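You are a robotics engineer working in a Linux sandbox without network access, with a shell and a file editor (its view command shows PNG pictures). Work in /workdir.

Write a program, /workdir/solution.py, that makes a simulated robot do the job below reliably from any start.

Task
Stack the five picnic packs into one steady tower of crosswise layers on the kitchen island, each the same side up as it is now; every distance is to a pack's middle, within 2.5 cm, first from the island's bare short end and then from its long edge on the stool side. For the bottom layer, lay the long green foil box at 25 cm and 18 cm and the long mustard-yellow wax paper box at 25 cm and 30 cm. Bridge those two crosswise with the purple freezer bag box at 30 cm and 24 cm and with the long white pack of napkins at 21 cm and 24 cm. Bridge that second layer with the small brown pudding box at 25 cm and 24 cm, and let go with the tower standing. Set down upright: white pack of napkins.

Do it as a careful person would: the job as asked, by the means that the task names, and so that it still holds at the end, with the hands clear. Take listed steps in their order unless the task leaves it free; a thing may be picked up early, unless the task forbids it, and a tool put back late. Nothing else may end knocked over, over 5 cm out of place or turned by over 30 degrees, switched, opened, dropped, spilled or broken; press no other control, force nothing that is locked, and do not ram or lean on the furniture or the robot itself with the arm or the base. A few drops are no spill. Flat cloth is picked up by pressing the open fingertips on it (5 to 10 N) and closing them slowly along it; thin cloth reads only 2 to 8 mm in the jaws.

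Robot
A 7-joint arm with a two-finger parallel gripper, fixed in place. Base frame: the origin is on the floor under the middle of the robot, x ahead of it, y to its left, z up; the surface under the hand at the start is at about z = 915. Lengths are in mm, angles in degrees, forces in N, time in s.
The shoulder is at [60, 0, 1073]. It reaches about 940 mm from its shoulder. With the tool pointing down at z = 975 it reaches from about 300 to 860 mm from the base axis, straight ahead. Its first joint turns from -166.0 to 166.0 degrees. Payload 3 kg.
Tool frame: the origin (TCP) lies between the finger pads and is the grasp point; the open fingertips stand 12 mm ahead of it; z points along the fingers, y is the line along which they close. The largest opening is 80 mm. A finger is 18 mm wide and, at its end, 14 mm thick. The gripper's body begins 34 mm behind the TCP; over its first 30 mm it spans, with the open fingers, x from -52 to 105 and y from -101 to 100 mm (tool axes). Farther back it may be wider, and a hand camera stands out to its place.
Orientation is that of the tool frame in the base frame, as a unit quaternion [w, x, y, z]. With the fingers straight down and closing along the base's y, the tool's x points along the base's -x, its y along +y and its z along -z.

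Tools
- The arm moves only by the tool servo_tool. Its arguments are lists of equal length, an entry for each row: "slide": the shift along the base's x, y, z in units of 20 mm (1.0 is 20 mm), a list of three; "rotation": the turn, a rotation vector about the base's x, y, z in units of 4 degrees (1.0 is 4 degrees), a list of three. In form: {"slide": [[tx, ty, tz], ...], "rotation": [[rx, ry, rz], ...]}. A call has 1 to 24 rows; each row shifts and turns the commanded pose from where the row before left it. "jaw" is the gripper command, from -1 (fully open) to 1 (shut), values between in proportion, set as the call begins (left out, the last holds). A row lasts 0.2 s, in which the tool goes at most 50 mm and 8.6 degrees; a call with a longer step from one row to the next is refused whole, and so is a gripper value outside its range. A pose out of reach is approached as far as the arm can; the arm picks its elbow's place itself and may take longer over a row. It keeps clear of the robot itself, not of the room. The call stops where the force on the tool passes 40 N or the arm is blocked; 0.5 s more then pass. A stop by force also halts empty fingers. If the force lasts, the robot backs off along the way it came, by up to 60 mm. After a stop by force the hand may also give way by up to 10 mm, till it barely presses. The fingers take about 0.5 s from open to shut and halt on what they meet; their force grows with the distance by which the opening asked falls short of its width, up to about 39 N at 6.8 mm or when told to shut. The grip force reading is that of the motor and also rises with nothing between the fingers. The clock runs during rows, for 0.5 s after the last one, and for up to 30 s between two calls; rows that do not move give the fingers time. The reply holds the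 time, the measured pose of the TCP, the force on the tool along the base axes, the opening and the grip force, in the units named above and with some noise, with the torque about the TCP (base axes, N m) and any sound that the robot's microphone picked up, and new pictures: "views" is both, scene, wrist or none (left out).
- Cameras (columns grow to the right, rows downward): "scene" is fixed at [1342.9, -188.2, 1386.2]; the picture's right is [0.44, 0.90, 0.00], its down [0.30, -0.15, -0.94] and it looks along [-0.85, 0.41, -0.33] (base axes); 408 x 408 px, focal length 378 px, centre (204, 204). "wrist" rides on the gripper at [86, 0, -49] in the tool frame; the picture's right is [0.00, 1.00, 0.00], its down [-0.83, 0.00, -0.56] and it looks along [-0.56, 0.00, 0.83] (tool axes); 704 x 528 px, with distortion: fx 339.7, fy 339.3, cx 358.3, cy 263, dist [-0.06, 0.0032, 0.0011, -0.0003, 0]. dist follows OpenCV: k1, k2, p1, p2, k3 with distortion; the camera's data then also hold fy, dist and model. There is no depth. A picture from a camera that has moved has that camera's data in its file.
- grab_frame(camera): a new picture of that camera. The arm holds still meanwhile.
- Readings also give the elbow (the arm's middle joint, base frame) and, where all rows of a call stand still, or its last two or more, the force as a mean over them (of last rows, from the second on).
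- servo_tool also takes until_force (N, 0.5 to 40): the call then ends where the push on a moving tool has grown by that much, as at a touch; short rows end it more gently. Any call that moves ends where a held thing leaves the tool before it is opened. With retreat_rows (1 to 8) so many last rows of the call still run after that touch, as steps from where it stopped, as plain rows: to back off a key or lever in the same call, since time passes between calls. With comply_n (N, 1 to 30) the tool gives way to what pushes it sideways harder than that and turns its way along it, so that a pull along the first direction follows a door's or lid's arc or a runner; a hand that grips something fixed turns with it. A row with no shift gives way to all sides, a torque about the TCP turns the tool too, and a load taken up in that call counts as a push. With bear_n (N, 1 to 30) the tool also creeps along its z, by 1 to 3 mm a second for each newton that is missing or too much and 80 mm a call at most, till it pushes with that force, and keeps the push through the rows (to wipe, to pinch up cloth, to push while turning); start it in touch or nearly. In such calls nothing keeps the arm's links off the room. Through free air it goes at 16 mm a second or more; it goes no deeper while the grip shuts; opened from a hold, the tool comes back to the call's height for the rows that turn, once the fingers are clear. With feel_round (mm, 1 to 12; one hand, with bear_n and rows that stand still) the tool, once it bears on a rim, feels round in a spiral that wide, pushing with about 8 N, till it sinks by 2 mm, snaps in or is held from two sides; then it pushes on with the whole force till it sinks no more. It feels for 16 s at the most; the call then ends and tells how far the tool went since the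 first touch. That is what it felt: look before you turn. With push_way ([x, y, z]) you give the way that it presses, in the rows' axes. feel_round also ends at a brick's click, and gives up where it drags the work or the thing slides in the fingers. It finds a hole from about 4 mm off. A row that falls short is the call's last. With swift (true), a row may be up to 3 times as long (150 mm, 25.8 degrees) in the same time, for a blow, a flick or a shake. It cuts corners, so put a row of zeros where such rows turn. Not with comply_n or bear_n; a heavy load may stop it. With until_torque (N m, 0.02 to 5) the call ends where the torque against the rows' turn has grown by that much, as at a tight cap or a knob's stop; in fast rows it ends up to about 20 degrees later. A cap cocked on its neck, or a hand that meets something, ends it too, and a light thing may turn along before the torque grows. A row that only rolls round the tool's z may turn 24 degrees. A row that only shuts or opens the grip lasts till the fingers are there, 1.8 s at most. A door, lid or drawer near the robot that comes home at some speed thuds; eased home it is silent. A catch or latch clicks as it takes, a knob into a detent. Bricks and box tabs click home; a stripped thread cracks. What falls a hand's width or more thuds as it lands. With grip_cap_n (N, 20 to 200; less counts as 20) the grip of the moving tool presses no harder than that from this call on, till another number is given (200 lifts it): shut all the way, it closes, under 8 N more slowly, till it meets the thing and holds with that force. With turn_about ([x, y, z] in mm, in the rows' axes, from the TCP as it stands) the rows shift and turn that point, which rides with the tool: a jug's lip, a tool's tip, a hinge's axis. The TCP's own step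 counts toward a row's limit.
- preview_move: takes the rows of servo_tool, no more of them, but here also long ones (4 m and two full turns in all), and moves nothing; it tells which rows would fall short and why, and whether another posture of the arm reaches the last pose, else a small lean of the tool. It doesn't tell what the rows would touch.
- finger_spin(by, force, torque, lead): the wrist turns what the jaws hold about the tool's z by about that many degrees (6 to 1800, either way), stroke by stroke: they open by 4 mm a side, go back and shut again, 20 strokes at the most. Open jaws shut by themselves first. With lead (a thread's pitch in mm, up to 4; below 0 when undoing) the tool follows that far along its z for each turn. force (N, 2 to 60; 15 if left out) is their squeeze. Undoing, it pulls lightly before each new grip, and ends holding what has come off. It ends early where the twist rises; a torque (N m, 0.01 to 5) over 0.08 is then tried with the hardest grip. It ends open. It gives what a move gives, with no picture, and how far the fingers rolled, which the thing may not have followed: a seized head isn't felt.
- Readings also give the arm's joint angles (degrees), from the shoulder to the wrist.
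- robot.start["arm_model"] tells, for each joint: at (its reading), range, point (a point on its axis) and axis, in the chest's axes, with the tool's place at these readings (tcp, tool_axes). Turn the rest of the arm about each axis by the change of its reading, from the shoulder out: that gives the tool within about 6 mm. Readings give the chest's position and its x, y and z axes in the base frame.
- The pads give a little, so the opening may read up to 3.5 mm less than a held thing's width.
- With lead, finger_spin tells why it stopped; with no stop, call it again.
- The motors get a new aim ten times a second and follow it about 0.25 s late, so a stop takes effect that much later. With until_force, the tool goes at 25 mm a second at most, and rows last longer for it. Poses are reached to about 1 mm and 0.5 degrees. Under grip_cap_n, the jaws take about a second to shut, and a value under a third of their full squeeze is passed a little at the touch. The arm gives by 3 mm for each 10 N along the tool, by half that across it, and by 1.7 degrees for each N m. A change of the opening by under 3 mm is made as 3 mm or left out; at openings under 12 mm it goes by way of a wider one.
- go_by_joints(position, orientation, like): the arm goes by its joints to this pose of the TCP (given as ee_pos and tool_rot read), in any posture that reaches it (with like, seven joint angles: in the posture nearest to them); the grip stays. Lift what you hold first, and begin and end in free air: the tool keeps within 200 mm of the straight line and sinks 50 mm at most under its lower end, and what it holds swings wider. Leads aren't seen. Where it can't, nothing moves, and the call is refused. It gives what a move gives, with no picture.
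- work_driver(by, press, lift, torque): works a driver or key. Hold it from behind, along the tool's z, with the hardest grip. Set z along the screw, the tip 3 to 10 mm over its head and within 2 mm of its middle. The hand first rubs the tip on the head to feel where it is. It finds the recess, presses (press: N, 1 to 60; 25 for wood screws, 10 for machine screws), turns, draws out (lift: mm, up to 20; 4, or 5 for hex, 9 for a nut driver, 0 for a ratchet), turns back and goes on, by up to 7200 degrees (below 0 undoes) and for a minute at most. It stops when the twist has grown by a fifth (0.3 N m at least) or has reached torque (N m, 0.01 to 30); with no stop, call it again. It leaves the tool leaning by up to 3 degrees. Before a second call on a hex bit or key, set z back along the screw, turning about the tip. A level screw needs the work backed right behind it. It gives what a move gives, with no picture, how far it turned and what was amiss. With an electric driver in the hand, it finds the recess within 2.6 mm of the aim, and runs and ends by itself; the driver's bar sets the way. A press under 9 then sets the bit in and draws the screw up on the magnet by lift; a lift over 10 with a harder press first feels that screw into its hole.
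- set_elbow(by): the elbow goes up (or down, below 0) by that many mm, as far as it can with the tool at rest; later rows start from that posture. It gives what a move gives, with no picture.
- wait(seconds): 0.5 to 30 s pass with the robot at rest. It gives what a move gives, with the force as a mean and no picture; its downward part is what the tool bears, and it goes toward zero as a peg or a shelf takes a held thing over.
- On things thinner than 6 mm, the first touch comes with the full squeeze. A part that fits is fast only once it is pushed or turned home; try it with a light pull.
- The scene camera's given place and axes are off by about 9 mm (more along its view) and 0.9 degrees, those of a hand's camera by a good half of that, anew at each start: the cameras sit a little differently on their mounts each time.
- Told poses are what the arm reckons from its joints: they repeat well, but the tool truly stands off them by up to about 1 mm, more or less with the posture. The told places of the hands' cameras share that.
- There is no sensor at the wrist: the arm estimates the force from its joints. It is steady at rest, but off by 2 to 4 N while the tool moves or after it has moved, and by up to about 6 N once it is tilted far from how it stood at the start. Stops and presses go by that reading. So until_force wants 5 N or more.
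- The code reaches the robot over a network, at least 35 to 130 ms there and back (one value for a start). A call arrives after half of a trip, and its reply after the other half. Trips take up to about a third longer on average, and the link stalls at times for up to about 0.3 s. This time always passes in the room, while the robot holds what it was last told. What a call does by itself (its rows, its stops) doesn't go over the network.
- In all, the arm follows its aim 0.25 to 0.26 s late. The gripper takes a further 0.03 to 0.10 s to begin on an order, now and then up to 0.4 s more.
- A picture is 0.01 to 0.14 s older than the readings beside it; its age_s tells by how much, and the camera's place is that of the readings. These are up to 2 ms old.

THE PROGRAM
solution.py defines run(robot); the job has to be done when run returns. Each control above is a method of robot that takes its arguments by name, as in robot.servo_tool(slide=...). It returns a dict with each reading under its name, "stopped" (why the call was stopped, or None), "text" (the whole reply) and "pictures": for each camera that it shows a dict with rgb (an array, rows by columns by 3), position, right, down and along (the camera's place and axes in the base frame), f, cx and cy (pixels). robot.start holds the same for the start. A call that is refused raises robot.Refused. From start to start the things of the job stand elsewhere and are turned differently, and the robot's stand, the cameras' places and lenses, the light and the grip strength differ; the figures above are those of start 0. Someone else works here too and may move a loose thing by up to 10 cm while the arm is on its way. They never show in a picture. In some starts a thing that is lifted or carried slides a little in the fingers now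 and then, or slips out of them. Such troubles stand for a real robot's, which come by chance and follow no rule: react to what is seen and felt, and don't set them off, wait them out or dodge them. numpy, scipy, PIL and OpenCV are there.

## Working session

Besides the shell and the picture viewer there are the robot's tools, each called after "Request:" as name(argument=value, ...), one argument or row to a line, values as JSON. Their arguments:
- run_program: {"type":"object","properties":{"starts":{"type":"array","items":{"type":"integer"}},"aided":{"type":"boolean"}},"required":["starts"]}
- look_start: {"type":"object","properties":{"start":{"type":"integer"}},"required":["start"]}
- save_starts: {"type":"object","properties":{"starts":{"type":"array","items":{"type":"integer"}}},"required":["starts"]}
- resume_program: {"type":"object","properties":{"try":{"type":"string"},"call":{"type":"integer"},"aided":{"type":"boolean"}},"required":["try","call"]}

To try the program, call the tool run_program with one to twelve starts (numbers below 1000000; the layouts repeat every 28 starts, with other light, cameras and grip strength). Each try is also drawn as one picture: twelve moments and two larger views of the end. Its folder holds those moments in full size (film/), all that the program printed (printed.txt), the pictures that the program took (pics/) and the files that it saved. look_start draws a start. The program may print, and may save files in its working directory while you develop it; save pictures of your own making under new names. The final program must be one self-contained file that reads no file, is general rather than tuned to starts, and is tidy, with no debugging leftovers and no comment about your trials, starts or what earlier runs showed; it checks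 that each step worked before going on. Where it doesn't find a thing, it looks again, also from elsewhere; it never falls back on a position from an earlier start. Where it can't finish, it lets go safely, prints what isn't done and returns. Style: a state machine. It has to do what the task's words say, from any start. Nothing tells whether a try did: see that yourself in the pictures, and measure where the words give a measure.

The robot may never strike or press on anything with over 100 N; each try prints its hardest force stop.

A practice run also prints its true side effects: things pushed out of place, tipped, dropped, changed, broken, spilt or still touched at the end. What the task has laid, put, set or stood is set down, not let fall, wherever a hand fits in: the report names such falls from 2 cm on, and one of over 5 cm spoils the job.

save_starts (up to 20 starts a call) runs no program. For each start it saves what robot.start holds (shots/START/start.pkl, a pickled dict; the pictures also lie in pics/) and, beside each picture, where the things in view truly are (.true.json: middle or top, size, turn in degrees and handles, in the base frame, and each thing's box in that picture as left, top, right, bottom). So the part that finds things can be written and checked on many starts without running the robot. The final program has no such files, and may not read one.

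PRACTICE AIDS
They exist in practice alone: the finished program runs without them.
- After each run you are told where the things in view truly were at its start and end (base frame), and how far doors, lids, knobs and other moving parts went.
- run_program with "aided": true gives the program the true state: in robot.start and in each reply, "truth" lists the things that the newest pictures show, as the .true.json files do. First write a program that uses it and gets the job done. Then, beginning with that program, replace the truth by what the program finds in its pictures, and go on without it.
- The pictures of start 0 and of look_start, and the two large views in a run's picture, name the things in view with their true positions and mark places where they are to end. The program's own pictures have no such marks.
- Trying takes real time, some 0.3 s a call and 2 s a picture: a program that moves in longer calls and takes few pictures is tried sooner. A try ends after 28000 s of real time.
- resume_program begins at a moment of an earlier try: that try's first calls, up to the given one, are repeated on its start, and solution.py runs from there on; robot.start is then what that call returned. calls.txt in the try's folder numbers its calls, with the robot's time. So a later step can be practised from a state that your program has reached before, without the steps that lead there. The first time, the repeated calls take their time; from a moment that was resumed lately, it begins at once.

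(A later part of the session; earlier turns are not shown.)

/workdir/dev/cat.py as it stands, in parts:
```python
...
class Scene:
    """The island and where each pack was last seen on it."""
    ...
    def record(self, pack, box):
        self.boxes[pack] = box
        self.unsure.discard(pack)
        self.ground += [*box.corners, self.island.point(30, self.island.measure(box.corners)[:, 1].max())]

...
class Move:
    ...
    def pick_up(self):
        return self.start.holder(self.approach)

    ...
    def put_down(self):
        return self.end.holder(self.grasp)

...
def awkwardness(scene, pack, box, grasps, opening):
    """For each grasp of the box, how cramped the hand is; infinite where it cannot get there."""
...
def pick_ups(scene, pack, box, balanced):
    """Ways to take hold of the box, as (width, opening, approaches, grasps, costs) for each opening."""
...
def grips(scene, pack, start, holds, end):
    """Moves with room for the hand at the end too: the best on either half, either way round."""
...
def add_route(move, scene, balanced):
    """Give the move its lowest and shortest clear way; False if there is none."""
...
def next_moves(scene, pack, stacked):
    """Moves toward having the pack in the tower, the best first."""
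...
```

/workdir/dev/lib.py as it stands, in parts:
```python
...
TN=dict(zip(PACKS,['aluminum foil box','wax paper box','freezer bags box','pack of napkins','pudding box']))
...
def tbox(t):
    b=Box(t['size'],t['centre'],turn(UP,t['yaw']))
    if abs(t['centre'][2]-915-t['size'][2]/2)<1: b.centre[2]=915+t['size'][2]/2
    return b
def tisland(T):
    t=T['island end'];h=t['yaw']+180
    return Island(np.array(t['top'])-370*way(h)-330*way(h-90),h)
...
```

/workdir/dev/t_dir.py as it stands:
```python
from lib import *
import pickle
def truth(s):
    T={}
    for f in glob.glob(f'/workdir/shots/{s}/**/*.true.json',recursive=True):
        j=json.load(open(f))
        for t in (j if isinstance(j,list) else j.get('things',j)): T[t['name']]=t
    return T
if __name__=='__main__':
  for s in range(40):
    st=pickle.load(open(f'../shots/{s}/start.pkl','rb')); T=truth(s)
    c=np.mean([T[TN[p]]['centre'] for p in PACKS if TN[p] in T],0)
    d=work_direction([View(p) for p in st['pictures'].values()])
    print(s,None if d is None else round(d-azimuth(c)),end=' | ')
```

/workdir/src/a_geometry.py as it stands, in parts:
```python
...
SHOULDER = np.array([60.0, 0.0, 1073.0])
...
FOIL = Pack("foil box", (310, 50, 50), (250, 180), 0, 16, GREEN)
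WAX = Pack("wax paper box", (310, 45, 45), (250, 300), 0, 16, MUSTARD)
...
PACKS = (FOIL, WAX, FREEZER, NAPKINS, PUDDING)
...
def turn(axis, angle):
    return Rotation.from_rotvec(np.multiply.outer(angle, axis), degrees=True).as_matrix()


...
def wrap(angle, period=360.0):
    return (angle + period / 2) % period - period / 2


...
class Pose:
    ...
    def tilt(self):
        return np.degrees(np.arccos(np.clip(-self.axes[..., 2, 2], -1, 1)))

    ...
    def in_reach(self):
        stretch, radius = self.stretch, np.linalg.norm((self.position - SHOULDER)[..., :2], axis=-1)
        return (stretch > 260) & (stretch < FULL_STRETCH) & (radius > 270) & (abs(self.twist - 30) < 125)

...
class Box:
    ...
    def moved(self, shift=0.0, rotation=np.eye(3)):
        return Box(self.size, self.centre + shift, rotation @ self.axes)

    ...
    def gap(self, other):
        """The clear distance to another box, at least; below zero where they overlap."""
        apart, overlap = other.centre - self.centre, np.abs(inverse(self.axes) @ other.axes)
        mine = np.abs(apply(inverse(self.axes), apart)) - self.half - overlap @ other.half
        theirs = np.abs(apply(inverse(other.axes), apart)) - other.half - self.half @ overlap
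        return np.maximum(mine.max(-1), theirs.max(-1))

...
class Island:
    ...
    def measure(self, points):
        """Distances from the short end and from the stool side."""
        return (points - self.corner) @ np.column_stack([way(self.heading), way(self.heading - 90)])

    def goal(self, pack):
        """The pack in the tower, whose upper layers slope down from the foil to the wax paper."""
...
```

```bash
cd /workdir && cat src/d_packs.py src/e_scene.py
```

```text
# ---------------------------------------------------------------- the packs

def tint(rgb):
    level = np.log(np.asarray(rgb, np.float32) + 6)
    return np.stack([level[..., 0] - level[..., 1], level[..., 2] - level[..., 1], level.mean(-1)], -1)


def stone_tint(views, island):
    spots = np.array([island.point(u, v) for u in range(20, 600, 15) for v in range(20, 600, 15)])
    seen = np.vstack([sample(view.rgb, view.project(spots))[view.sees(spots)] for view in views])
    return np.median(tint(seen), axis=0)


class Palette:
    """Tells for each pixel whether it speaks for a pack (1), against it (-1) or neither."""

    def __init__(self, stone):
        levels = np.arange(2, 256, 4)
        tints = tint(np.stack(np.meshgrid(levels, levels, levels, indexing="ij"), -1)) - stone
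        spread = np.array([0.05, 0.05, 0.25])
        nearness = {}
        for colour in COLOURS:
            start, run = (tints - colour[0]) / spread, np.subtract(colour[1], colour[0]) / spread
            off = start - np.clip(start @ run / (run @ run), 0, 1)[..., None] * run
            nearness[colour] = (1 + (off * off).sum(-1) / 4) ** -4
        total = sum(nearness.values()) + 0.002
        self.tables = {}
        for pack in PACKS:
            label = 0 if pack.colour is WHITE else nearness[WHITE]
            self.tables[pack] = ((2 * nearness[pack.colour] + label) / total - 1).astype(np.float32)

    def evidence(self, view, pack):
        if pack not in view.evidence:
            coarse = blur(view.rgb, 0.7) >> 2
            view.evidence[pack] = self.tables[pack][coarse[..., 0], coarse[..., 1], coarse[..., 2]]
        return view.evidence[pack]


def work_direction(views):
    """The azimuth at which purple and mustard show close together, or None."""
    palette = Palette(USUAL_STONE)
    grid = level_grid(np.array([0.0, 0.0, COUNTER_HEIGHT + 45]), 1000, 5.0)
    radius = np.linalg.norm(grid[..., :2], axis=-1)
    near = (radius > 300) & (radius < 1000)
    spots = []
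    for pack in (FREEZER, WAX):
        shown = sum(np.maximum(sample(palette.evidence(view, pack), view.project(grid)), 0)
                    * view.sees(grid) for view in views)
        _, strength, _, (col, row) = cv2.minMaxLoc(blur(shown * near, 6))
        if strength > 0.15:
            spots.append(grid[row, col])
            near &= np.linalg.norm(grid - spots[-1], axis=-1) < 450
    return float(azimuth(np.mean(spots, axis=0))) if spots else None


def edge_pieces(box, eye):
    """Pieces of the edges that face the eye: points on them, ways out, whether on the outline."""
    local_eye = (eye - box.centre) @ box.axes
    points, axes, outline = [], [], []
    for along, signs in itertools.product(range(3), itertools.product((-1, 1), repeat=2)):
        across = [i for i in range(3) if i != along]
        facing = signs * local_eye[across] > box.half[across]
        if facing.any():
            count = int(round((box.size[along] - 8) / 12))
            local = np.zeros((count, 4, 3))
            local[..., across] = signs * box.half[across]
            local[..., along] = np.linspace(-1, 1, 4 * count).reshape(count, 4) * (box.half[along] - 4)
            points.append(box.centre + local @ box.axes.T)
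            axes += [along] * count
            outline += [not facing.all()] * count
    if not points:
        return np.zeros((0, 4, 3)), np.zeros((0, 3)), np.zeros(0, int), np.zeros(0, bool)
    points = np.vstack(points)
    outward = np.cross(box.axes.T[axes], points[:, 0] - eye)
    outward *= np.sign(np.sum(outward * (points[:, 0] - box.centre), 1, keepdims=True) + 1e-9)
    return points, unit(outward), np.array(axes), np.array(outline)


def rise(profiles, width):
    """Along axis 1: the mean of so many values after each boundary less that before it."""
    pad = [(0, 0), (width, width)] + [(0, 0)] * (profiles.ndim - 2)
    sums = np.cumsum(np.pad(profiles, pad, mode="edge"), axis=1)
    return (sums[:, 2 * width:] - 2 * sums[:, width:-width] + sums[:, :-2 * width]) / width


class EdgeScores:
    """How much the pictures look like the box's edges at each distance beside them."""
    REACH = 20

    def __init__(self, box, pack, views, palette, others, step):
        self.step = step
        offsets = step * (np.arange(-self.REACH, self.REACH + 1) - 0.5)
        pieces = []
        for view in views:
            points, outward, axes, outline = edge_pieces(box, view.position)
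            probes = points[:, None] + offsets[:, None, None] * outward[:, None, None]
            pixels = view.project(probes)
            seen = view.sees(probes, others).all(2)
            usable = np.roll(seen, 1, 1) & seen & np.roll(seen, -1, 1) & np.roll(seen, -2, 1)
            change = rise(tint(sample(view.rgb, pixels)).mean(2) * (2, 2, 1), 2)
            contrast = np.linalg.norm(change, axis=2)
            sharp = contrast / (contrast + 0.2) - 0.3
            border = -0.5 * rise(sample(palette.evidence(view, pack), pixels).mean(2) * seen, 4)
            scores = np.where(outline[:, None], sharp + border, 0.3 * sharp) * usable
            middle = points.mean(1) - box.centre
            pieces.append((scores, np.hstack([outward, np.radians(np.cross(middle, outward))]),
                           axes, outline & usable[:, self.REACH]))
        self.scores, self.levers, self.axes, self.outline = (np.concatenate(part) for part in zip(*pieces))

    def total(self, motions):
        """The sum of the scores for each motion of the box (a shift, then a rotation vector)."""
        if not len(self.scores):
            return np.zeros(len(motions))
        columns = motions @ self.levers.T / self.step + self.REACH
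        rows = np.broadcast_to(np.arange(len(self.scores)), columns.shape)
        return sample(self.scores.astype(np.float32), np.stack([columns, rows], -1)).sum(1)


def best_motion(edges, freedom):
    """The mix of the rows of freedom that fits best, from ever closer clouds of guesses."""
    random = np.random.default_rng(0)
    guesses = random.normal(size=(2500, len(freedom)))
    for _ in range(5):
        merit = edges.total(guesses @ freedom) - 0.15 * (guesses * guesses).sum(1)
        best = guesses[np.argsort(-merit)[:25]]
        cloud = np.cov(best.T) + 1e-4 * np.eye(len(freedom))
        guesses = np.vstack([best, random.multivariate_normal(best[0], cloud, 500)])
    return best[0] @ freedom


def sliding(box):
    """The ways that a resting box can move, each as far as it is likely to have."""
    swing = min(5.0, 700.0 / box.size[box.level_axes[0]])
    return np.diag([12.0, 12.0, 0, 0, 0, swing])[[0, 1, 5]]


def tumbling(box):
    """The same for a box that may have come to lean on something."""
    swings = np.radians(box.size[[1, 0, 0]] + box.size[[2, 2, 1]]) / 2
    return np.block([[np.diag([10.0, 10.0, 12.0]), np.zeros((3, 3))],
                     [np.zeros((3, 3)), (box.axes * 18 / swings).T]])


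@dataclass
class Sighting:
    """A fitted box and how well its outline shows: near 1 clearly, near 0 not, None if hidden."""
    box: Box
    sides: float
    ends: float

    @property
    def refuted(self):
        return any(shown is not None and shown < least for shown, least in ((self.sides, 0.5), (self.ends, 0.2)))

    @property
    def merit(self):
        return (self.sides or 0) + (self.ends or 0)

    @property
    def clear(self):
        return None not in (self.sides, self.ends) and not self.refuted


def measure(box, pack, views, palette, others, freedom):
    """Fit the box to the pictures, starting where it is."""
    for step, scale in ((2.5, 1.0), (1.5, 0.4), (0.8, 0.15)):
        motion = best_motion(EdgeScores(box, pack, views, palette, others, step), scale * freedom(box))
        box = box.moved(motion[:3], turn(motion[3:], 1.0))
    edges = EdgeScores(box, pack, views, palette, others, 1.2)
    near = edges.scores[:, edges.REACH - 1:edges.REACH + 2].max(1)
    lengthwise = edges.axes == box.level_axes[0]
    groups = near[edges.outline & lengthwise], near[edges.outline & ~lengthwise]
    return Sighting(box, *(float(group.mean()) if len(group) > 1 else None for group in groups))


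def guesses(pack, resting, views, palette, others, island):
    """A few places where a box that rests like this one shows the pack's colour on its top."""
    step = 4.0
    grid = level_grid(island.point(350, 350, resting.top - island.height), 600, step)
    seen = [view.sees(grid, others) for view in views]
    votes = sum(sample(palette.evidence(view, pack), view.project(grid)) * s for view, s in zip(views, seen))
    level = ((votes - 0.5) / (sum(seen) + 0.5)).astype(np.float32)
    places = island.measure(grid)
    level[(places < -120).any(-1)] = -1
    inner = tuple(int(resting.size[i] / step) | 1 for i in resting.level_axes)
    outer = tuple(n + 6 for n in inner)
    middle = (len(grid) - 1) / 2
    peaks = []
    for yaw in range(0, 180, 5):
        spin = cv2.getRotationMatrix2D((middle, middle), yaw, 1.0)
        turned = cv2.warpAffine(level, spin, level.shape, borderValue=-1)
        merit = cv2.blur(turned, inner) - 0.4 * cv2.blur(turned, outer)
        _, value, _, pixel = cv2.minMaxLoc(merit)
        x, y = cv2.invertAffineTransform(spin) @ (*pixel, 1)
        peaks.append((value, yaw, grid[0, 0, 0] + step * x, grid[0, 0, 1] + step * y))
    found = []
    for _, yaw, x, y in sorted(peaks, reverse=True):
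        box = Box(resting.size, (x, y, resting.centre[2]), turn(UP, yaw - resting.yaw) @ resting.axes)
        if all(np.linalg.norm(box.centre - b.centre) > 30 or abs(wrap(yaw - b.yaw, 180)) > 20 for b in found):
            found.append(box)
    return found[:3]


def lettering(box, views, others):
    """How much whiter the upper half of its long sides is than the lower, as with print upright."""
    along, height = np.meshgrid(np.linspace(-0.4, 0.7, 45), np.linspace(0.2, 0.7, 6))
    total, weights = 0.0, 0.3
    for view, side in itertools.product(views, (1, -1)):
        bands = np.array([np.stack([-side * along, np.full_like(along, side), half * height], -1) for half in (1, -1)])
        points = box.centre + (bands * box.half) @ box.axes.T
        squareness = side * box.axes[:, 1] @ unit(view.position - points.mean((0, 1, 2)))
        seen = view.sees(points, others).all(0)
        if squareness > 0.25 and seen.mean() > 0.3:
            upper, lower = np.log(sample(view.rgb, view.project(points)).min(-1) + 10.0)
            total += squareness * seen.mean() * (upper - lower)[seen].mean()
            weights += squareness * seen.mean()
    return total / weights


def right_way_round(pack, box, before, views, others):
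    """The box with its top where the print shows it, or else where a single topple would leave it."""
    likely_top = before.axes[:, 2]
    if box.vertical != before.vertical:
        away = box.axes[:, before.vertical]
        away = away * np.sign(away[:2] @ (box.centre - before.centre)[:2])
        likely_top = turn(unit(np.cross(UP, away)), 90) @ likely_top
    step = 90 if pack.size[1] == pack.size[2] else 180
    trust = 0 if pack.colour is WHITE else 12
    return max((box.moved(0, turn(box.axes[:, 0], angle)) for angle in range(0, 360, step)),
               key=lambda option: option.axes[:, 2] @ likely_top + trust * lettering(option, views, others))


# ---------------------------------------------------------------- what is known

class Scene:
    """The island and where each pack was last seen on it."""

    def __init__(self, island, palette):
        self.island, self.palette = island, palette
        self.boxes = {}
        self.unsure = set(PACKS)
        self.failed_grasps = []
        self.ground = [island.point(30, 30)] + [c for pack in PACKS for c in island.goal(pack).corners]

    def others(self, pack):
        return [box for other, box in self.boxes.items() if other is not pack and other not in self.unsure]

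    def record(self, pack, box):
        self.boxes[pack] = box
        self.unsure.discard(pack)
        self.ground += [*box.corners, self.island.point(30, self.island.measure(box.corners)[:, 1].max())]

    def outside(self, points):
        """How far points lie outside the ground among the packs, which is free of clutter."""
        borders = ConvexHull(np.array(self.ground)[:, :2]).equations
        return (points[..., :2] @ borders[:, :2].T + borders[:, 2]).max(-1)

    def fit(self, pack, box, views, freedom=sliding):
        return measure(box, pack, views, self.palette, self.others(pack), freedom)

    def refresh(self, views):
        """Measure again each pack that the views show whole and from above; doubt those gone."""
        for pack in [pack for pack in self.boxes if pack not in self.unsure]:
            box = self.boxes[pack]
            good = [view for view in views if view.sees(box.corners).sum() >= 6
                    and unit(view.position - box.centre)[2] > 0.77]
            sighting = self.fit(pack, box, good) if good else None
            if sighting and sighting.refuted:
                self.unsure.add(pack)
            elif sighting and sighting.clear:
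                self.record(pack, sighting.box)

    def find(self, pack, views, fallen):
        """Look for the pack everywhere in the views; if it may have fallen, however it lies."""
        others = self.others(pack)
        starts = [self.boxes[pack]] if pack in self.boxes else []
        sides = [np.eye(3)]
        if fallen and pack.size[1] != pack.size[2]:
            sides += [turn((1, 0, 0), 90), turn((0, 1, 0), 90)]
        floors = [self.island.height] + [self.island.goal(upper).centre[2] - upper.size[2] / 2
                                         for upper in (FREEZER, PUDDING) if fallen]
        for axes, floor in itertools.product(sides, floors):
            resting = Box(pack.size, np.zeros(3), axes)
            resting = resting.moved((floor - resting.bottom) * UP)
            starts += guesses(pack, resting, views, self.palette, others, self.island)
        lying = [self.fit(pack, box, views) for box in starts]
        leaning = lying if fallen else []
        for count in (8, 4, 2):
            best = sorted(leaning, key=lambda sighting: -sighting.merit)[:count]
            leaning = [self.fit(pack, sighting.box, views, tumbling) for sighting in best]
        ranked = [(sighting.merit - doubt, sighting.box) for group, doubt in ((lying, 0), (leaning, 0.25))
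                  for sighting in group if sighting.clear and self.can_rest(sighting.box, others)]
        merit, box = max(ranked, key=lambda entry: entry[0], default=(0, None))
        if merit > 1.0:
            if fallen:
                box = right_way_round(pack, box, self.boxes.get(pack, self.island.goal(pack)), views, others)
            self.record(pack, box)

    def can_rest(self, box, others):
        return -10 < min([box.crossing_gap(other) for other in others] + [box.bottom - self.island.height]) < 8

    def upon(self, pack):
        """The packs that lie on this one."""
        box = self.boxes[pack]
        return [other for other, above in self.boxes.items()
                if above.centre[2] > box.top and above.gap(box.column) < 0]

    def in_place(self, pack, slack):
        """Whether it stands upright within slack of its place, and half as much again lengthwise."""
        box, goal = self.boxes[pack], self.island.goal(pack)
        off = np.abs((box.centre - goal.centre) @ goal.axes)
        return (box.upright and off[0] < 1.5 * slack and off[1] < slack and off[2] < 12
                and abs(wrap(box.yaw - goal.yaw, 180)) < 0.7 * slack)
```

```bash
cd /workdir && cat dev/hook.py dev/slip.py dev/lib.py dev/t_plan.py dev/t_mc.py; cat /tmp/src_v1/f_plan.py
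```

```text
# ---- development only
import json as _json, pickle as _pickle, time as _time
_TN=dict(zip(PACKS,['aluminum foil box','wax paper box','freezer bags box','pack of napkins','pudding box']))
_LOG=[]; _T={}; _state=['']; _job=[None]; _trace=open('trace.txt','w',buffering=1)
def _say(*a): print(*a,file=_trace)
_note=Arm.note
def _n(self,reply):
    for t in reply.get('truth') or []: _T[t['name']]=t
    self.time=reply['time_s']; self.force=reply['contact_force']; self.joints=reply['joint angles']
    if reply['stopped']: _say('   stop',reply['time_s'],reply['stopped'][:70],reply['ee_pos'],reply['contact_force'],reply['gripper_width'],reply['grasp_force'])
    return _note(self,reply)
Arm.note=_n
_look=Arm.look
def _l(self):
    v=_look(self); j=_job[0]
    q=np.roll(Rotation.from_matrix(self.pose.axes).as_quat(),1).tolist()
    _LOG.append(dict(tag=_state[0],pos=v.told_position.tolist(),t=self.time,ee=self.pose.position.tolist(),q=q,width=self.opening,truth=dict(_T),mount=list(self.mount),
        boxes={p.name:[b.centre.tolist(),b.axes.tolist(),p in j.scene.unsure] for p,b in j.scene.boxes.items()} if j.scene else {}))
    _json.dump(_LOG,open('log.json','w')); return v
Arm.look=_l
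_follow=Arm.follow
def _f(self,path,*a,**k):
    ok=_follow(self,path,*a,**k)
    if not ok: _say('   short',np.round(self.pose.position-path.position.reshape(-1,3)[-1],1),self.joints)
    return ok
Arm.follow=_f
def _uv(j,b): return f"uv{np.round(j.scene.island.measure(b.centre),1)} z{b.centre[2]-915:.0f} yaw{wrap(b.yaw-j.scene.island.heading+45,180)-45:.1f} up{b.vertical}"
_fit=Scene.fit
def _ft(self,pack,box,views,*a,**k):
    s=_fit(self,pack,box,views,*a,**k); f=lambda x:'--' if x is None else f'{x:.2f}'
    t=_T.get(_TN[pack]); e=''
    if t and s.clear: e='err'+str(np.round((s.box.centre-t['centre'])@s.box.axes,1))
    if s.sides or s.ends: _say('      fit',pack.name[:7],len(views),_uv(_job[0],s.box),'moved',round(float(np.linalg.norm(s.box.centre-box.centre)),1),f(s.sides),f(s.ends),e)
    return s
Scene.fit=_ft
def _wrap(name):
    f=getattr(Job,name)
    def g(self):
        _job[0]=self; _state[0]=name; t0=_time.process_time(); _say(name,self.arm.time,'pic',len(_LOG))
        r=f(self); m=self.move
        if name=='survey' and self.scene:
            _json.dump([self.scene.island.corner.tolist(),float(self.scene.island.heading)],open('island.json','w')); _say('   mount',np.round(self.arm.mount,2),self.scene.island)
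        if name=='plan' and m and r==self.approach:
            t=m.start.holder(m.grasp); e=m.end.holder(m.grasp)
            _say(f"   move {m.pack.name} {_uv(self,m.start)} -> {_uv(self,m.end)} grasp{np.round(m.grasp.position)} tilt{np.degrees(np.arccos(min(1,-t.axes[2,2]))):.0f} twist{t.twist:.0f}>{e.twist:.0f} open{m.opening} cost{m.cost:.1f} cpu{_time.process_time()-t0:.1f}")
        if name=='grip': _say('   grip',self.arm.opening,self.arm.squeeze,np.round(self.stiffness[-1],1))
        if name=='lost_grip': _say('   lost at',_uv(self,self.scene.boxes[m.pack]),'tool z',round(_LOG[-1]['ee'][2]))
        if name=='survey' and not _T.get('pv'):
            _T['pv']={}
            try:
                pv=self.robot.preview_move(slide=[[0,0,-5],[20,0,0],[10,0,0],[-20,0,0]],rotation=[[0,0,0]]*4); _say('PREVIEW',{k:v for k,v in pv.items()})
            except Exception as e: _say('PREVIEW',repr(e))
        if r is None:
            print('t',self.arm.time,dict(self.visits))
        return r
    g.__name__=name; setattr(Job,name,g)
for _name in 'survey search inspect plan approach grip carry turn_back set_down check lost_grip review give_up'.split(): _wrap(_name)

# ---- emulated slips (development only)
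_rng=np.random.default_rng(); _dropped=set()
_carry=Job.carry
def _c(self):
    m=self.move; arm=self.arm; sc=self.scene
    if m.pack.layer and m.pack not in _dropped and m.end.centre[2]>sc.island.height+70 and _rng.random()<_PSLIP[m.pack.name[:3]]:
        _dropped.add(m.pack); _state[0]='carry'
        z=m.route.position[:,2]; ok=np.flatnonzero(z>z[0]+20)
        k=int(_rng.choice(ok[ok<58])) if _rng.random()<0.9 else 60
        arm.follow(m.route[0],8); arm.follow(m.route[:k+1],16,5.0)
        b=Box(m.pack.size,arm.pose.position-arm.pose.axes@m.grasp.axes.T@m.grasp.position,arm.pose.axes@m.grasp.axes.T)
        _say('   EMULATED SLIP',m.pack.name,k,_uv(self,b))
        arm.set_jaws(m.width+6)
        if k<60: arm.follow(m.route[k+1:k+4],16,5.0)
        return self.lost_grip
    return _carry(self)
_c.__name__='carry'; Job.carry=_c
_PSLIP={'fre':0.5,'pac':0.8,'pud':1.0}
import json,glob,sys,time,os
import numpy as np,cv2
np.set_printoptions(suppress=True,precision=2,linewidth=170)
src=''.join(open(f).read() for f in sorted(glob.glob('/workdir/src/*.py')))
import types
S=types.ModuleType('S'); sys.modules['S']=S
exec(compile(src,'sol','exec'),S.__dict__)
open('/workdir/dev/cat.py','w').write(src)
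globals().update({k:v for k,v in S.__dict__.items() if not k.startswith('__')})
TN=dict(zip(PACKS,['aluminum foil box','wax paper box','freezer bags box','pack of napkins','pudding box']))
def quat(q): return Rotation.from_quat([*q[1:],q[0]]).as_matrix()
def pic(f):
    p=json.load(open(f[:-4]+'.json')); p['rgb']=cv2.imread(f)[:,:,::-1].copy(); return p
def load(run,tags=None):
    L=json.load(open(run+'/log.json')); fs=sorted(glob.glob(run+'/pics/*_wrist.png'))[1:]
    poss=np.array([json.load(open(f[:-4]+'.json'))['position'] for f in fs]); out=[]; k=0
    for e in L:
        while np.abs(poss[k]-e['pos']).max()>1e-3: k+=1
        f=fs[k]; k+=1
        if tags and not any(e['tag'].startswith(t) for t in tags): continue
        v=View(pic(f)); v.blank_fingers(Pose(np.array(e['ee']),quat(e['q'])),e['width']); v.e=e; v.file=f; out.append(v)
    return out
def tbox(t):
    b=Box(t['size'],t['centre'],turn(UP,t['yaw']))
    if abs(t['centre'][2]-915-t['size'][2]/2)<1: b.centre[2]=915+t['size'][2]/2
    return b
def tisland(T):
    t=T['island end'];h=t['yaw']+180
    return Island(np.array(t['top'])-370*way(h)-330*way(h-90),h)
RUNS=sorted(r for r in glob.glob('/workdir/runs/*') if os.path.exists(r+'/log.json'))
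def centre_of(views):
    c=np.mean([v.position for v in views],0); c=c+120*way(bearing(c)); c[2]=915; return c
def draw(v,boxes,cols=((0,0,255),(0,255,0),(255,0,0),(0,255,255),(255,0,255)),text=''):
    im=v.rgb[:,:,::-1].copy()
    for b,c in zip(boxes,itertools.cycle(cols)):
        P=edge_pieces(b,v.position)[0].reshape(-1,3)
        for x in v.project(P): cv2.circle(im,(int(round(x[0])),int(round(x[1]))),1,c,-1)
    cv2.putText(im,text,(5,20),0,0.6,(0,255,0),2)
    return im
def sheet(ims,cols,scale,out='/workdir/dev/m.png'):
    ims=[cv2.resize(i,None,fx=scale,fy=scale,interpolation=cv2.INTER_AREA) for i in ims]
    while len(ims)%cols: ims.append(ims[0]*0)
    cv2.imwrite(out,np.vstack([np.hstack(ims[i:i+cols]) for i in range(0,len(ims),cols)]))
from lib import *
from t_dir import truth
for s in (map(int,sys.argv[1:]) if len(sys.argv)>1 else range(28)):
    T=truth(s); I=tisland(T); sc=Scene(I,None)
    for p in PACKS: sc.record(p,tbox(T[TN[p]]))
    line=f'{s:2d}'; t0=time.time()
    for k in range(12):
        st=[p for p in PACKS if sc.in_place(p,6)]
        if len(st)==5: break
        p=next(p for p in PACKS if p not in st); m=next(next_moves(sc,p,st),None)
        if not m: line+=' FAIL '+p.name; break
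        t=m.pick_up; e=m.end.holder(m.grasp)
        sc.record(m.pack,m.end)
        L=np.linalg.norm(np.diff(m.route.position[:,:2],axis=0),axis=1).sum()
        line+=f" |{m.pack.name[:3]}{'' if sc.in_place(m.pack,6) else '*'+str(I.measure(m.end.centre).round().astype(int))} o{m.grasp.position[0]:.0f} d{m.start.half[2]-m.grasp.position[2]:.0f} t{np.degrees(np.arccos(min(1,-t.axes[2,2]))):.0f} s{m.opening-m.width:.0f} w{t.twist:.0f}>{e.twist:.0f} h{m.route.position[:,2].max()-t.position[2]:.0f}"
    print(line,round(time.time()-t0,1))
from lib import *
from t_dir import truth
def play(sc,log):
    for k in range(14):
        st=[p for p in PACKS if sc.in_place(p,6)]
        if len(st)==5: return True
        p=next(p for p in PACKS if p not in st); t0=time.time(); m=next(next_moves(sc,p,st),None)
        if not m: log.append(f'FAIL {p.name} {time.time()-t0:.0f}s'); return False
        t=m.pick_up; sc.record(m.pack,m.end)
        log.append(f"{m.pack.name[:3]}{'' if sc.in_place(m.pack,6) else '*'+str(sc.island.measure(m.end.centre).round().astype(int))} o{m.grasp.position[0]:.0f} t{np.degrees(np.arccos(min(1,-t.axes[2,2]))):.0f} {time.time()-t0:.0f}s")
    log.append('FAIL loop'); return False
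if __name__=='__main__':
  n=0;bad=0
  for seed in range(int(sys.argv[1]),int(sys.argv[2])):
    rng=np.random.default_rng(seed); s=seed%28
    T=truth(s); I=tisland(T); sc=Scene(I,None)
    for p in PACKS: sc.record(p,tbox(T[TN[p]]))
    k=rng.choice(5,p=[.15,.15,.4,.15,.15]); p=PACKS[k]
    for q in PACKS[:k]: sc.record(q,I.goal(q))
    for _ in range(200):
        b=sc.boxes[p].moved(rng.uniform(50,100)*way(rng.uniform(0,360)),turn(UP,rng.uniform(-8,8)))
        uv=I.measure(b.corners)
        if min(b.gap(o) for o in sc.others(p))>10 and uv.min()>20 and uv[:,1].max()<650 and uv[:,0].max()<800: break
    sc.record(p,b); log=[]; ok=play(sc,log); n+=1; bad+=not ok
    if not ok or any('*' in l for l in log): print(seed,s,p.name[:5],I.measure(b.centre).round(),'r',round(np.linalg.norm((b.centre-SHOULDER)[:2])),'gap',round(min(b.gap(tbox(T[TN[q]]) if PACKS.index(q)>k else I.goal(q)) for q in PACKS if q is not p)),' | '.join(log),flush=True)
  print(n,bad)


# ---------------------------------------------------------------- planning

GRIP_DEPTH = 24.0        # of the grasp point under the pack's top
HOVER = 72.0             # from the grasp point back to where the hand takes its last look
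SKIM = 10.0              # under a carried pack, over the counter
HEADROOM = 36.0          # under a carried pack, over another: enough should it slide in the fingers
HAND_ROOM = 90.0         # a pack farther off than this is not in the hand's way
BALANCED = 24.0          # held farther from its middle, a pack tips and can only be slid along
TILTS = (0, 5, -5, 10, -10, 15, -15, 22, -22, 30, -30)   # of the hand, along the pack
LEANS = (0, 8, -8, 14, -14, 20, -20)                      # across it, to get at a far one


@dataclass
class Move:
    pack: Pack
    start: Box
    end: Box
    grasp: Pose          # the tool in the pack's frame
    width: float
    opening: float
    cost: float
    route: Pose = None   # the tool from above the start to above the end


def top_grasps(box, across, balanced):
    """Tool poses in the box's frame that close along this axis, and what speaks against each."""
    down = -np.sign(box.axes[2, box.vertical]) * np.eye(3)[box.vertical]
    reach = box.half[3 - box.vertical - across] - 15
    reach = min(reach, BALANCED) if balanced else reach
    offsets = 8.0 * np.arange(-(reach // 8), reach // 8 + 1)
    far = not balanced and np.linalg.norm(box.centre - SHOULDER) > 780
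    tipping = np.degrees(np.arctan2(box.size[across], box.size[box.vertical]))
    leans = [lean for lean in LEANS if abs(lean) <= far * 0.6 * tipping]
    side, offset, tilt, lean, lacking = np.array(list(itertools.product(
        (1, -1), offsets, TILTS, leans, (0, 5, 10) if balanced else (0, 5, 10, 16, 21, 25)))).T
    closing = side[:, None] * np.eye(3)[across]
    along = np.cross(closing, down)
    axes = (np.stack([along, closing, np.broadcast_to(down, along.shape)], -1)
            @ turn((1, 0, 0), lean) @ turn((0, 1, 0), -tilt))
    positions = offset[:, None] * along + (GRIP_DEPTH - lacking - box.half[box.vertical])[:, None] * down
    return Pose(positions, axes), np.abs(offset) / 20 + np.abs(tilt) / 8 + np.abs(lean) / 4 + lacking / 4


def awkwardness(scene, pack, box, grasps, opening):
    """For each grasp of the box, how cramped the hand is; infinite where it cannot get there."""
    tool = box.holder(grasps)
    hover = tool.backed(HOVER)
    parts = [part.carried(tool) for part in HAND_PARTS + finger_parts(opening)]
    room = np.min([part.gap(other) for part in parts for other in scene.others(pack)]
                  + [part.gap(box) + 2 for part in parts]
                  + [part.bottom - scene.island.height + 2 for part in parts], axis=0)
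    costs = (np.maximum(10 - room, 0) / 2 + np.abs(tool.twist - 20) / 120
             + np.maximum(hover.stretch - EASY_STRETCH, 0) / 20
             + 5 * sum(tool.near(failed) for failed in scene.failed_grasps))
    return np.where((room > 4) & tool.in_reach & hover.in_reach, costs, np.inf)


def grips(scene, pack, start, end, balanced):
    """Ways to hold the pack with room for the hand at both places: the best on either half of it."""
    targets = end, end.moved(0, turn(end.axes[:, end.vertical], 180))
    moves = {}
    for across, spare in itertools.product(start.level_axes, (24, 16, 10)):
        width = start.size[across]
        if width + spare > FULL_OPENING + 6:
            continue
        opening = min(width + spare, FULL_OPENING)
        grasps, costs = top_grasps(start, across, balanced)
        costs = costs + (24 + width - opening) / 8 + awkwardness(scene, pack, start, grasps, opening)
        grasps, costs = grasps[np.isfinite(costs)], costs[np.isfinite(costs)]
        for target in targets if len(costs) else ():
            spin = np.abs(target.holder(grasps).twist - start.holder(grasps).twist)
            totals = costs + awkwardness(scene, pack, target, grasps, opening) + spin / 120
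            for index in np.flatnonzero(np.isfinite(totals)):
                kind = target, not balanced and grasps.position[index, 3 - across - start.vertical] > 0
                if kind not in moves or totals[index] < moves[kind].cost:
                    moves[kind] = Move(pack, start, target, grasps[index], width, opening, totals[index])
    return list(moves.values())


def level_routes(move, scene):
    """The pack on many ways to its end, each with one bend, turning early, late or throughout."""
    start, end = move.start, move.end
    bends = np.array([scene.island.point(u, v) for u in range(60, 700, 70) for v in range(100, 650, 70)])
    bends = np.vstack([(start.centre + end.centre) / 2, bends[scene.outside(bends) < -30]])
    share = np.linspace(0, 1, 61)
    first, second = (bends - start.centre) * (1, 1, 0), (end.centre - bends) * (1, 1, 0)
    lengths = np.linalg.norm([first, second], axis=-1)[..., None] + 1e-6
    gone = share * lengths.sum(0)
    centres = (start.centre + first[:, None] * np.clip(gone / lengths[0], 0, 1)[..., None]
               + second[:, None] * np.clip((gone - lengths[0]) / lengths[1], 0, 1)[..., None])
    before, after = start.holder(move.grasp), end.holder(move.grasp)
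    spin = after.twist - before.twist + wrap(azimuth(after.position) - azimuth(before.position))
    lean = Rotation.from_matrix((turn(UP, spin) @ start.axes).T @ end.axes).as_rotvec(degrees=True)
    turned = [np.interp(share, span, (0, 1)) for span in ((0, 1), (0.05, 0.5), (0.5, 0.95), (0.3, 0.7))]
    axes = np.array([turn(UP, spin * part) @ start.axes @ turn(lean, part) for part in turned])
    boxes = Box(start.size, np.repeat(centres, len(axes), 0), np.tile(axes, (len(bends), 1, 1, 1)))
    return boxes.moved((scene.island.height - boxes.bottom)[..., None] * UP)


def add_route(move, scene, balanced):
    """Give the move its lowest and shortest clear way; False if there is none."""
    boxes = level_routes(move, scene)
    tool = boxes.holder(move.grasp)
    fingers = block((-11, 11), (-move.width / 2 - 28, move.width / 2 + 28), (-44, 12))
    hand = [part.carried(tool) for part in HAND_PARTS + [fingers]]
    lift = np.full(boxes.centre.shape[:2], SKIM)
    lift[:, 0] += move.start.bottom - scene.island.height
    lift[:, -1] += move.end.bottom - scene.island.height
    for other in scene.others(move.pack):
        column = other.column
        for part, headroom in [(boxes, HEADROOM)] + [(part, SKIM) for part in hand]:
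            gaps = part.gap(column)
            ends = gaps[0, [0, -1]]
            margin = min([12.0, *(0.8 * ends[ends > 3])])
            lift = np.maximum(lift, (gaps < margin) * (other.top + headroom - part.bottom))
    steps = np.linalg.norm(np.diff(boxes.corners, axis=1, prepend=boxes.corners[:, :1]), axis=-1).max(-1)
    gone = np.cumsum(steps, axis=1)
    lift = (lift[:, None] - 1.2 * np.maximum(np.abs(gone[..., None] - gone[:, None]) - 15, 0)).max(-1)
    tool = tool.shifted(lift[..., None] * UP)
    astray = np.maximum(scene.outside(boxes.corners).max(-1) - 10, 0)
    costs = (steps * (10 + lift + astray ** 2)).sum(1) / 2500
    costs[~tool.in_reach.all(1) | (lift.max(1) > (np.inf if balanced else 2 * SKIM))] = np.inf
    move.route = tool[np.argmin(costs)]
    return bool(np.isfinite(costs.min()))


def plan_carry(scene, pack, end):
    """A move that takes the pack there, held at its middle if it can be, else slid; or None."""
    start, floor = scene.boxes[pack], scene.island.height
    on_counter = max(start.bottom, end.bottom) < floor + SKIM
    options = [(move, balanced) for balanced in ((True, False) if on_counter else (True,))
               for move in grips(scene, pack, start, end, balanced)]
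    for move, balanced in sorted(options, key=lambda option: option[0].cost):
        if add_route(move, scene, balanced):
            return move
    return None


def spare_places(scene, pack):
    """Free places for the pack on the counter beside the tower, the handiest first."""
    box, island = scene.boxes[pack], scene.island
    level = Rotation.align_vectors(UP, box.axes[:, box.vertical] * np.sign(box.axes[2, box.vertical]))[0]
    taken = [other.column for other in scene.others(pack) + [island.goal(other) for other in PACKS]]
    places = []
    for u, v, spin in itertools.product(range(90, 620, 30), range(90, 620, 30), (0, 90)):
        place = Box(box.size, island.point(u, v, box.half[box.vertical]),
                    turn(UP, spin) @ level.as_matrix() @ box.axes)
        distance = np.linalg.norm(place.centre - box.centre)
        if distance > 40 and min(place.gap(column) for column in taken) > 30:
            radius = np.linalg.norm(place.centre - SHOULDER)
            places.append((distance + spin + 0.5 * radius + 2 * max(radius - 720, 0), len(places), place))
    return [place for _, _, place in sorted(places) if scene.outside(place.corners).max() < 10]


def plan_aside(scene, pack, suits=lambda place: True):
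    """A move that takes the pack to a spare place that suits, or None."""
    start = scene.boxes[pack]
    if not grips(scene, pack, start, start, False):
        return None
    moves = (plan_carry(scene, pack, place) for place in filter(suits, spare_places(scene, pack)))
    return next(filter(None, itertools.islice(moves, 25)), None)


def plan_room(scene, pack, loose):
    """A move that takes a loose neighbour, or one of its neighbours, away from the pack; or None."""
    box = scene.boxes[pack]
    near = sorted((other for other in loose if other is not pack and box.gap(scene.boxes[other]) < HAND_ROOM),
                  key=lambda other: box.gap(scene.boxes[other]))
    moves = itertools.chain(
        (plan_aside(scene, other, lambda place: box.gap(place) > HAND_ROOM + 10) for other in near),
        (plan_room(scene, other, [rest for rest in loose if rest is not pack]) for other in near))
    return next(filter(None, moves), None)


def plan_step(scene, pack, stacked):
    """The next move toward having the pack in the tower, or None."""
    goal = scene.island.goal(pack)
    loose = [other for other in PACKS if other not in stacked]
    in_the_way = scene.upon(pack) + [
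        other for other, box in scene.boxes.items() if other is not pack and box.gap(goal.column) < 8
        and (other in loose or other.layer > pack.layer)]
    if in_the_way:
        mover = in_the_way[0]
        while scene.upon(mover):
            mover = scene.upon(mover)[0]
        return plan_aside(scene, mover) or plan_room(scene, mover, loose)
    if not scene.boxes[pack].upright:
        return None

    def handy(place):
        return grips(scene, pack, place, goal, pack.layer > 0)

    return plan_carry(scene, pack, goal) or plan_aside(scene, pack, handy) or plan_room(scene, pack, loose)
```

```bash
cd /workdir/dev && cat > t_18.py <<'E'
from lib import *
from t_dir import truth
T=truth(18); I=tisland(T); sc=Scene(I,None)
for p in PACKS: sc.record(p,tbox(T[TN[p]]))
for p in PACKS: b=sc.boxes[p]; print(p.name,I.measure(b.centre),wrap(b.yaw-I.heading,180),[round(float(b.gap(sc.boxes[q]))) for q in PACKS], np.linalg.norm((b.centre-SHOULDER)[:2]))
m=next(next_moves(sc,FOIL,[])); print(m.pack.name,m.grasp.position); sc.record(m.pack,m.end)
start=sc.boxes[WAX]; goal=I.goal(WAX)
for bal in (True,False):
    H=pick_ups(sc,WAX,start,bal)
    for w,o,a,g,c in H: print(bal,w,o,len(c),c.min(),np.unique(g.position[:,0]),np.unique(g.position[:,2]))
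    for e in (goal, goal.moved(0, turn(goal.axes[:, 2], 180))):
        for m in grips(sc,WAX,start,H,e): print('  ',m.grasp.position,m.cost,m.pick_up.tilt,add_route(m,sc,bal), m.route.in_reach.all(), (m.route.position[:,2]-m.pick_up.position[2]).max())
E
python t_18.py
```

```text
foil box [570.11 129.89] 0.0 [-50, 143, 211, 371, 255] 769.3458260106439
wax paper box [589.2 320.1] 0.0 [143, -45, 23, 184, 67] 824.3312441003313
freezer bag box [526.27 470.71] -90.0 [211, 23, -55, 74, 20] 825.6809311108015
pack of napkins [300.   544.25] 0.0 [371, 184, 74, -36, 31] 685.2364555392539
pudding box [464.05 452.33] -90.0 [255, 67, 20, 31, -30] 762.4283572900473
foil box [0. 0. 1.]
False 45.0 55.0 125 11.39636148566674 [-16.  -8.   0.  16. 112. 120. 128. 136.] [ 8.5 14.5 19.5 23.5]
False 45.0 61.0 255 10.440587301972968 [-16.  -8.   0.   8.  16. 112. 120. 128. 136.] [ 3.5  8.5 14.5 19.5 23.5]
False 45.0 69.0 307 9.440587301972968 [-16.  -8.   0.   8.  16. 112. 120. 128. 136.] [ 3.5  8.5 14.5 19.5 23.5]
   [-8.   0.  19.5] 11.020947442814746 15.000000000000018 False False 57.43811941159652
   [128.    0.   14.5] 12.757887524303984 8.000000000000027 False True 25.52654196071319
```

```bash
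cd /workdir/dev && cat >> t_18.py <<'E'
H=pick_ups(sc,WAX,start,False)
for e in (goal, goal.moved(0, turn(goal.axes[:, 2], 180))):
  for w,o,a,g,c in H:
    tot=c+awkwardness(sc,WAX,e,g,o)
    for i in np.argsort(tot)[:14]:
        if not np.isfinite(tot[i]): break
        m=Move(WAX,start,e,a[i],g[i],w,o,tot[i]); t0=time.time(); ok=add_route(m,sc,False)
        print(o,g.position[i],round(tot[i],1),'tilt',m.put_down.tilt.round(),m.pick_up.tilt.round(),ok,(m.route.position[:,2]-m.pick_up.position[2]).max().round(),round(time.time()-t0,2))
E
python t_18.py
```

```text
foil box [570.11 129.89] 0.0 [-50, 143, 211, 371, 255] 769.3458260106439
wax paper box [589.2 320.1] 0.0 [143, -45, 23, 184, 67] 824.3312441003313
freezer bag box [526.27 470.71] -90.0 [211, 23, -55, 74, 20] 825.6809311108015
pack of napkins [300.   544.25] 0.0 [371, 184, 74, -36, 31] 685.2364555392539
pudding box [464.05 452.33] -90.0 [255, 67, 20, 31, -30] 762.4283572900473
foil box [0. 0. 1.]
False 45.0 55.0 125 11.39636148566674 [-16.  -8.   0.  16. 112. 120. 128. 136.] [ 8.5 14.5 19.5 23.5]
False 45.0 61.0 255 10.440587301972968 [-16.  -8.   0.   8.  16. 112. 120. 128. 136.] [ 3.5  8.5 14.5 19.5 23.5]
False 45.0 69.0 307 9.440587301972968 [-16.  -8.   0.   8.  16. 112. 120. 128. 136.] [ 3.5  8.5 14.5 19.5 23.5]
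   [-8.   0.  19.5] 11.020947442814746 15.000000000000018 False False 57.43811941159652
   [128.    0.   14.5] 12.757887524303984 8.000000000000027 False True 25.52654196071319
55.0 [-8.   0.  19.5] 13.9 tilt 15.0 15.0 False 57.0 0.16
55.0 [-8.   0.  23.5] 14.9 tilt 15.0 15.0 False 53.0 0.16
55.0 [ 0.   0.  19.5] 16.2 tilt 10.0 13.0 False 63.0 0.16
55.0 [128.    0.    8.5] 16.9 tilt 0.0 8.0 False 32.0 0.16
55.0 [-16.    0.   19.5] 16.9 tilt 15.0 17.0 False 64.0 0.16
55.0 [ 0.   0.  23.5] 16.9 tilt 10.0 13.0 False 59.0 0.16
55.0 [-8.   0.  23.5] 17.2 tilt 15.0 17.0 False 60.0 0.16
55.0 [120.    0.    8.5] 17.3 tilt 5.0 9.0 False 34.0 0.16
55.0 [136.    0.    8.5] 17.3 tilt 0.0 8.0 False 32.0 0.16
55.0 [128.    0.    8.5] 17.3 tilt 5.0 9.0 False 34.0 0.16
55.0 [128.    0.   23.5] 17.5 tilt 0.0 0.0 True 10.0 0.16
55.0 [128.    0.    8.5] 17.6 tilt 5.0 9.0 False 37.0 0.16
55.0 [16.   0.  23.5] 17.6 tilt 5.0 9.0 False 59.0 0.16
55.0 [136.    0.    8.5] 17.7 tilt 5.0 9.0 False 34.0 0.16
61.0 [-8.   0.  19.5] 11.9 tilt 15.0 15.0 False 57.0 0.16
61.0 [-8.   0.  23.5] 12.0 tilt 15.0 15.0 False 53.0 0.15
61.0 [ 0.   0.  19.5] 13.9 tilt 10.0 13.0 False 63.0 0.16
61.0 [128.    0.    8.5] 14.2 tilt 0.0 8.0 False 32.0 0.16
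61.0 [-16.    0.   23.5] 14.2 tilt 15.0 17.0 False 60.0 0.16
61.0 [-16.    0.   19.5] 14.5 tilt 15.0 17.0 False 64.0 0.16
61.0 [136.    0.    8.5] 14.6 tilt 0.0 8.0 False 32.0 0.16
61.0 [128.    0.   14.5] 14.6 tilt 0.0 8.0 False 26.0 0.16
61.0 [ 0.   0.  23.5] 14.6 tilt 10.0 13.0 False 59.0 0.16
61.0 [128.    0.    3.5] 14.7 tilt 0.0 14.0 True 24.0 0.16
61.0 [128.    0.   23.5] 14.8 tilt 0.0 0.0 True 10.0 0.16
61.0 [-8.   0.  23.5] 14.9 tilt 15.0 17.0 False 60.0 0.16
61.0 [16.   0.  19.5] 14.9 tilt 5.0 15.0 False 68.0 0.16
61.0 [ 8.   0.  19.5] 14.9 tilt 5.0 15.0 False 68.0 0.16
69.0 [-8.   0.  19.5] 10.9 tilt 15.0 15.0 False 57.0 0.16
69.0 [-8.   0.  23.5] 11.0 tilt 15.0 15.0 False 53.0 0.16
69.0 [-16.    0.   23.5] 12.2 tilt 15.0 17.0 False 60.0 0.16
69.0 [128.    0.   14.5] 12.6 tilt 0.0 8.0 False 26.0 0.16
69.0 [128.    0.    8.5] 12.9 tilt 0.0 14.0 True 19.0 0.15
69.0 [ 0.   0.  19.5] 12.9 tilt 10.0 13.0 False 63.0 0.15
69.0 [128.    0.   14.5] 13.0 tilt 5.0 9.0 False 28.0 0.16
69.0 [136.    0.   14.5] 13.0 tilt 0.0 8.0 False 26.0 0.15
69.0 [ 8.   0.  23.5] 13.0 tilt 5.0 15.0 False 64.0 0.15
69.0 [ 0.   0.  14.5] 13.1 tilt 5.0 21.0 False 77.0 0.15
69.0 [128.    0.    8.5] 13.2 tilt 0.0 8.0 False 32.0 0.15
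69.0 [136.    0.    8.5] 13.3 tilt 0.0 14.0 True 19.0 0.15
69.0 [ 8.   0.  14.5] 13.4 tilt 5.0 21.0 False 77.0 0.15
69.0 [136.    0.   14.5] 13.4 tilt 5.0 9.0 False 28.0 0.15
```

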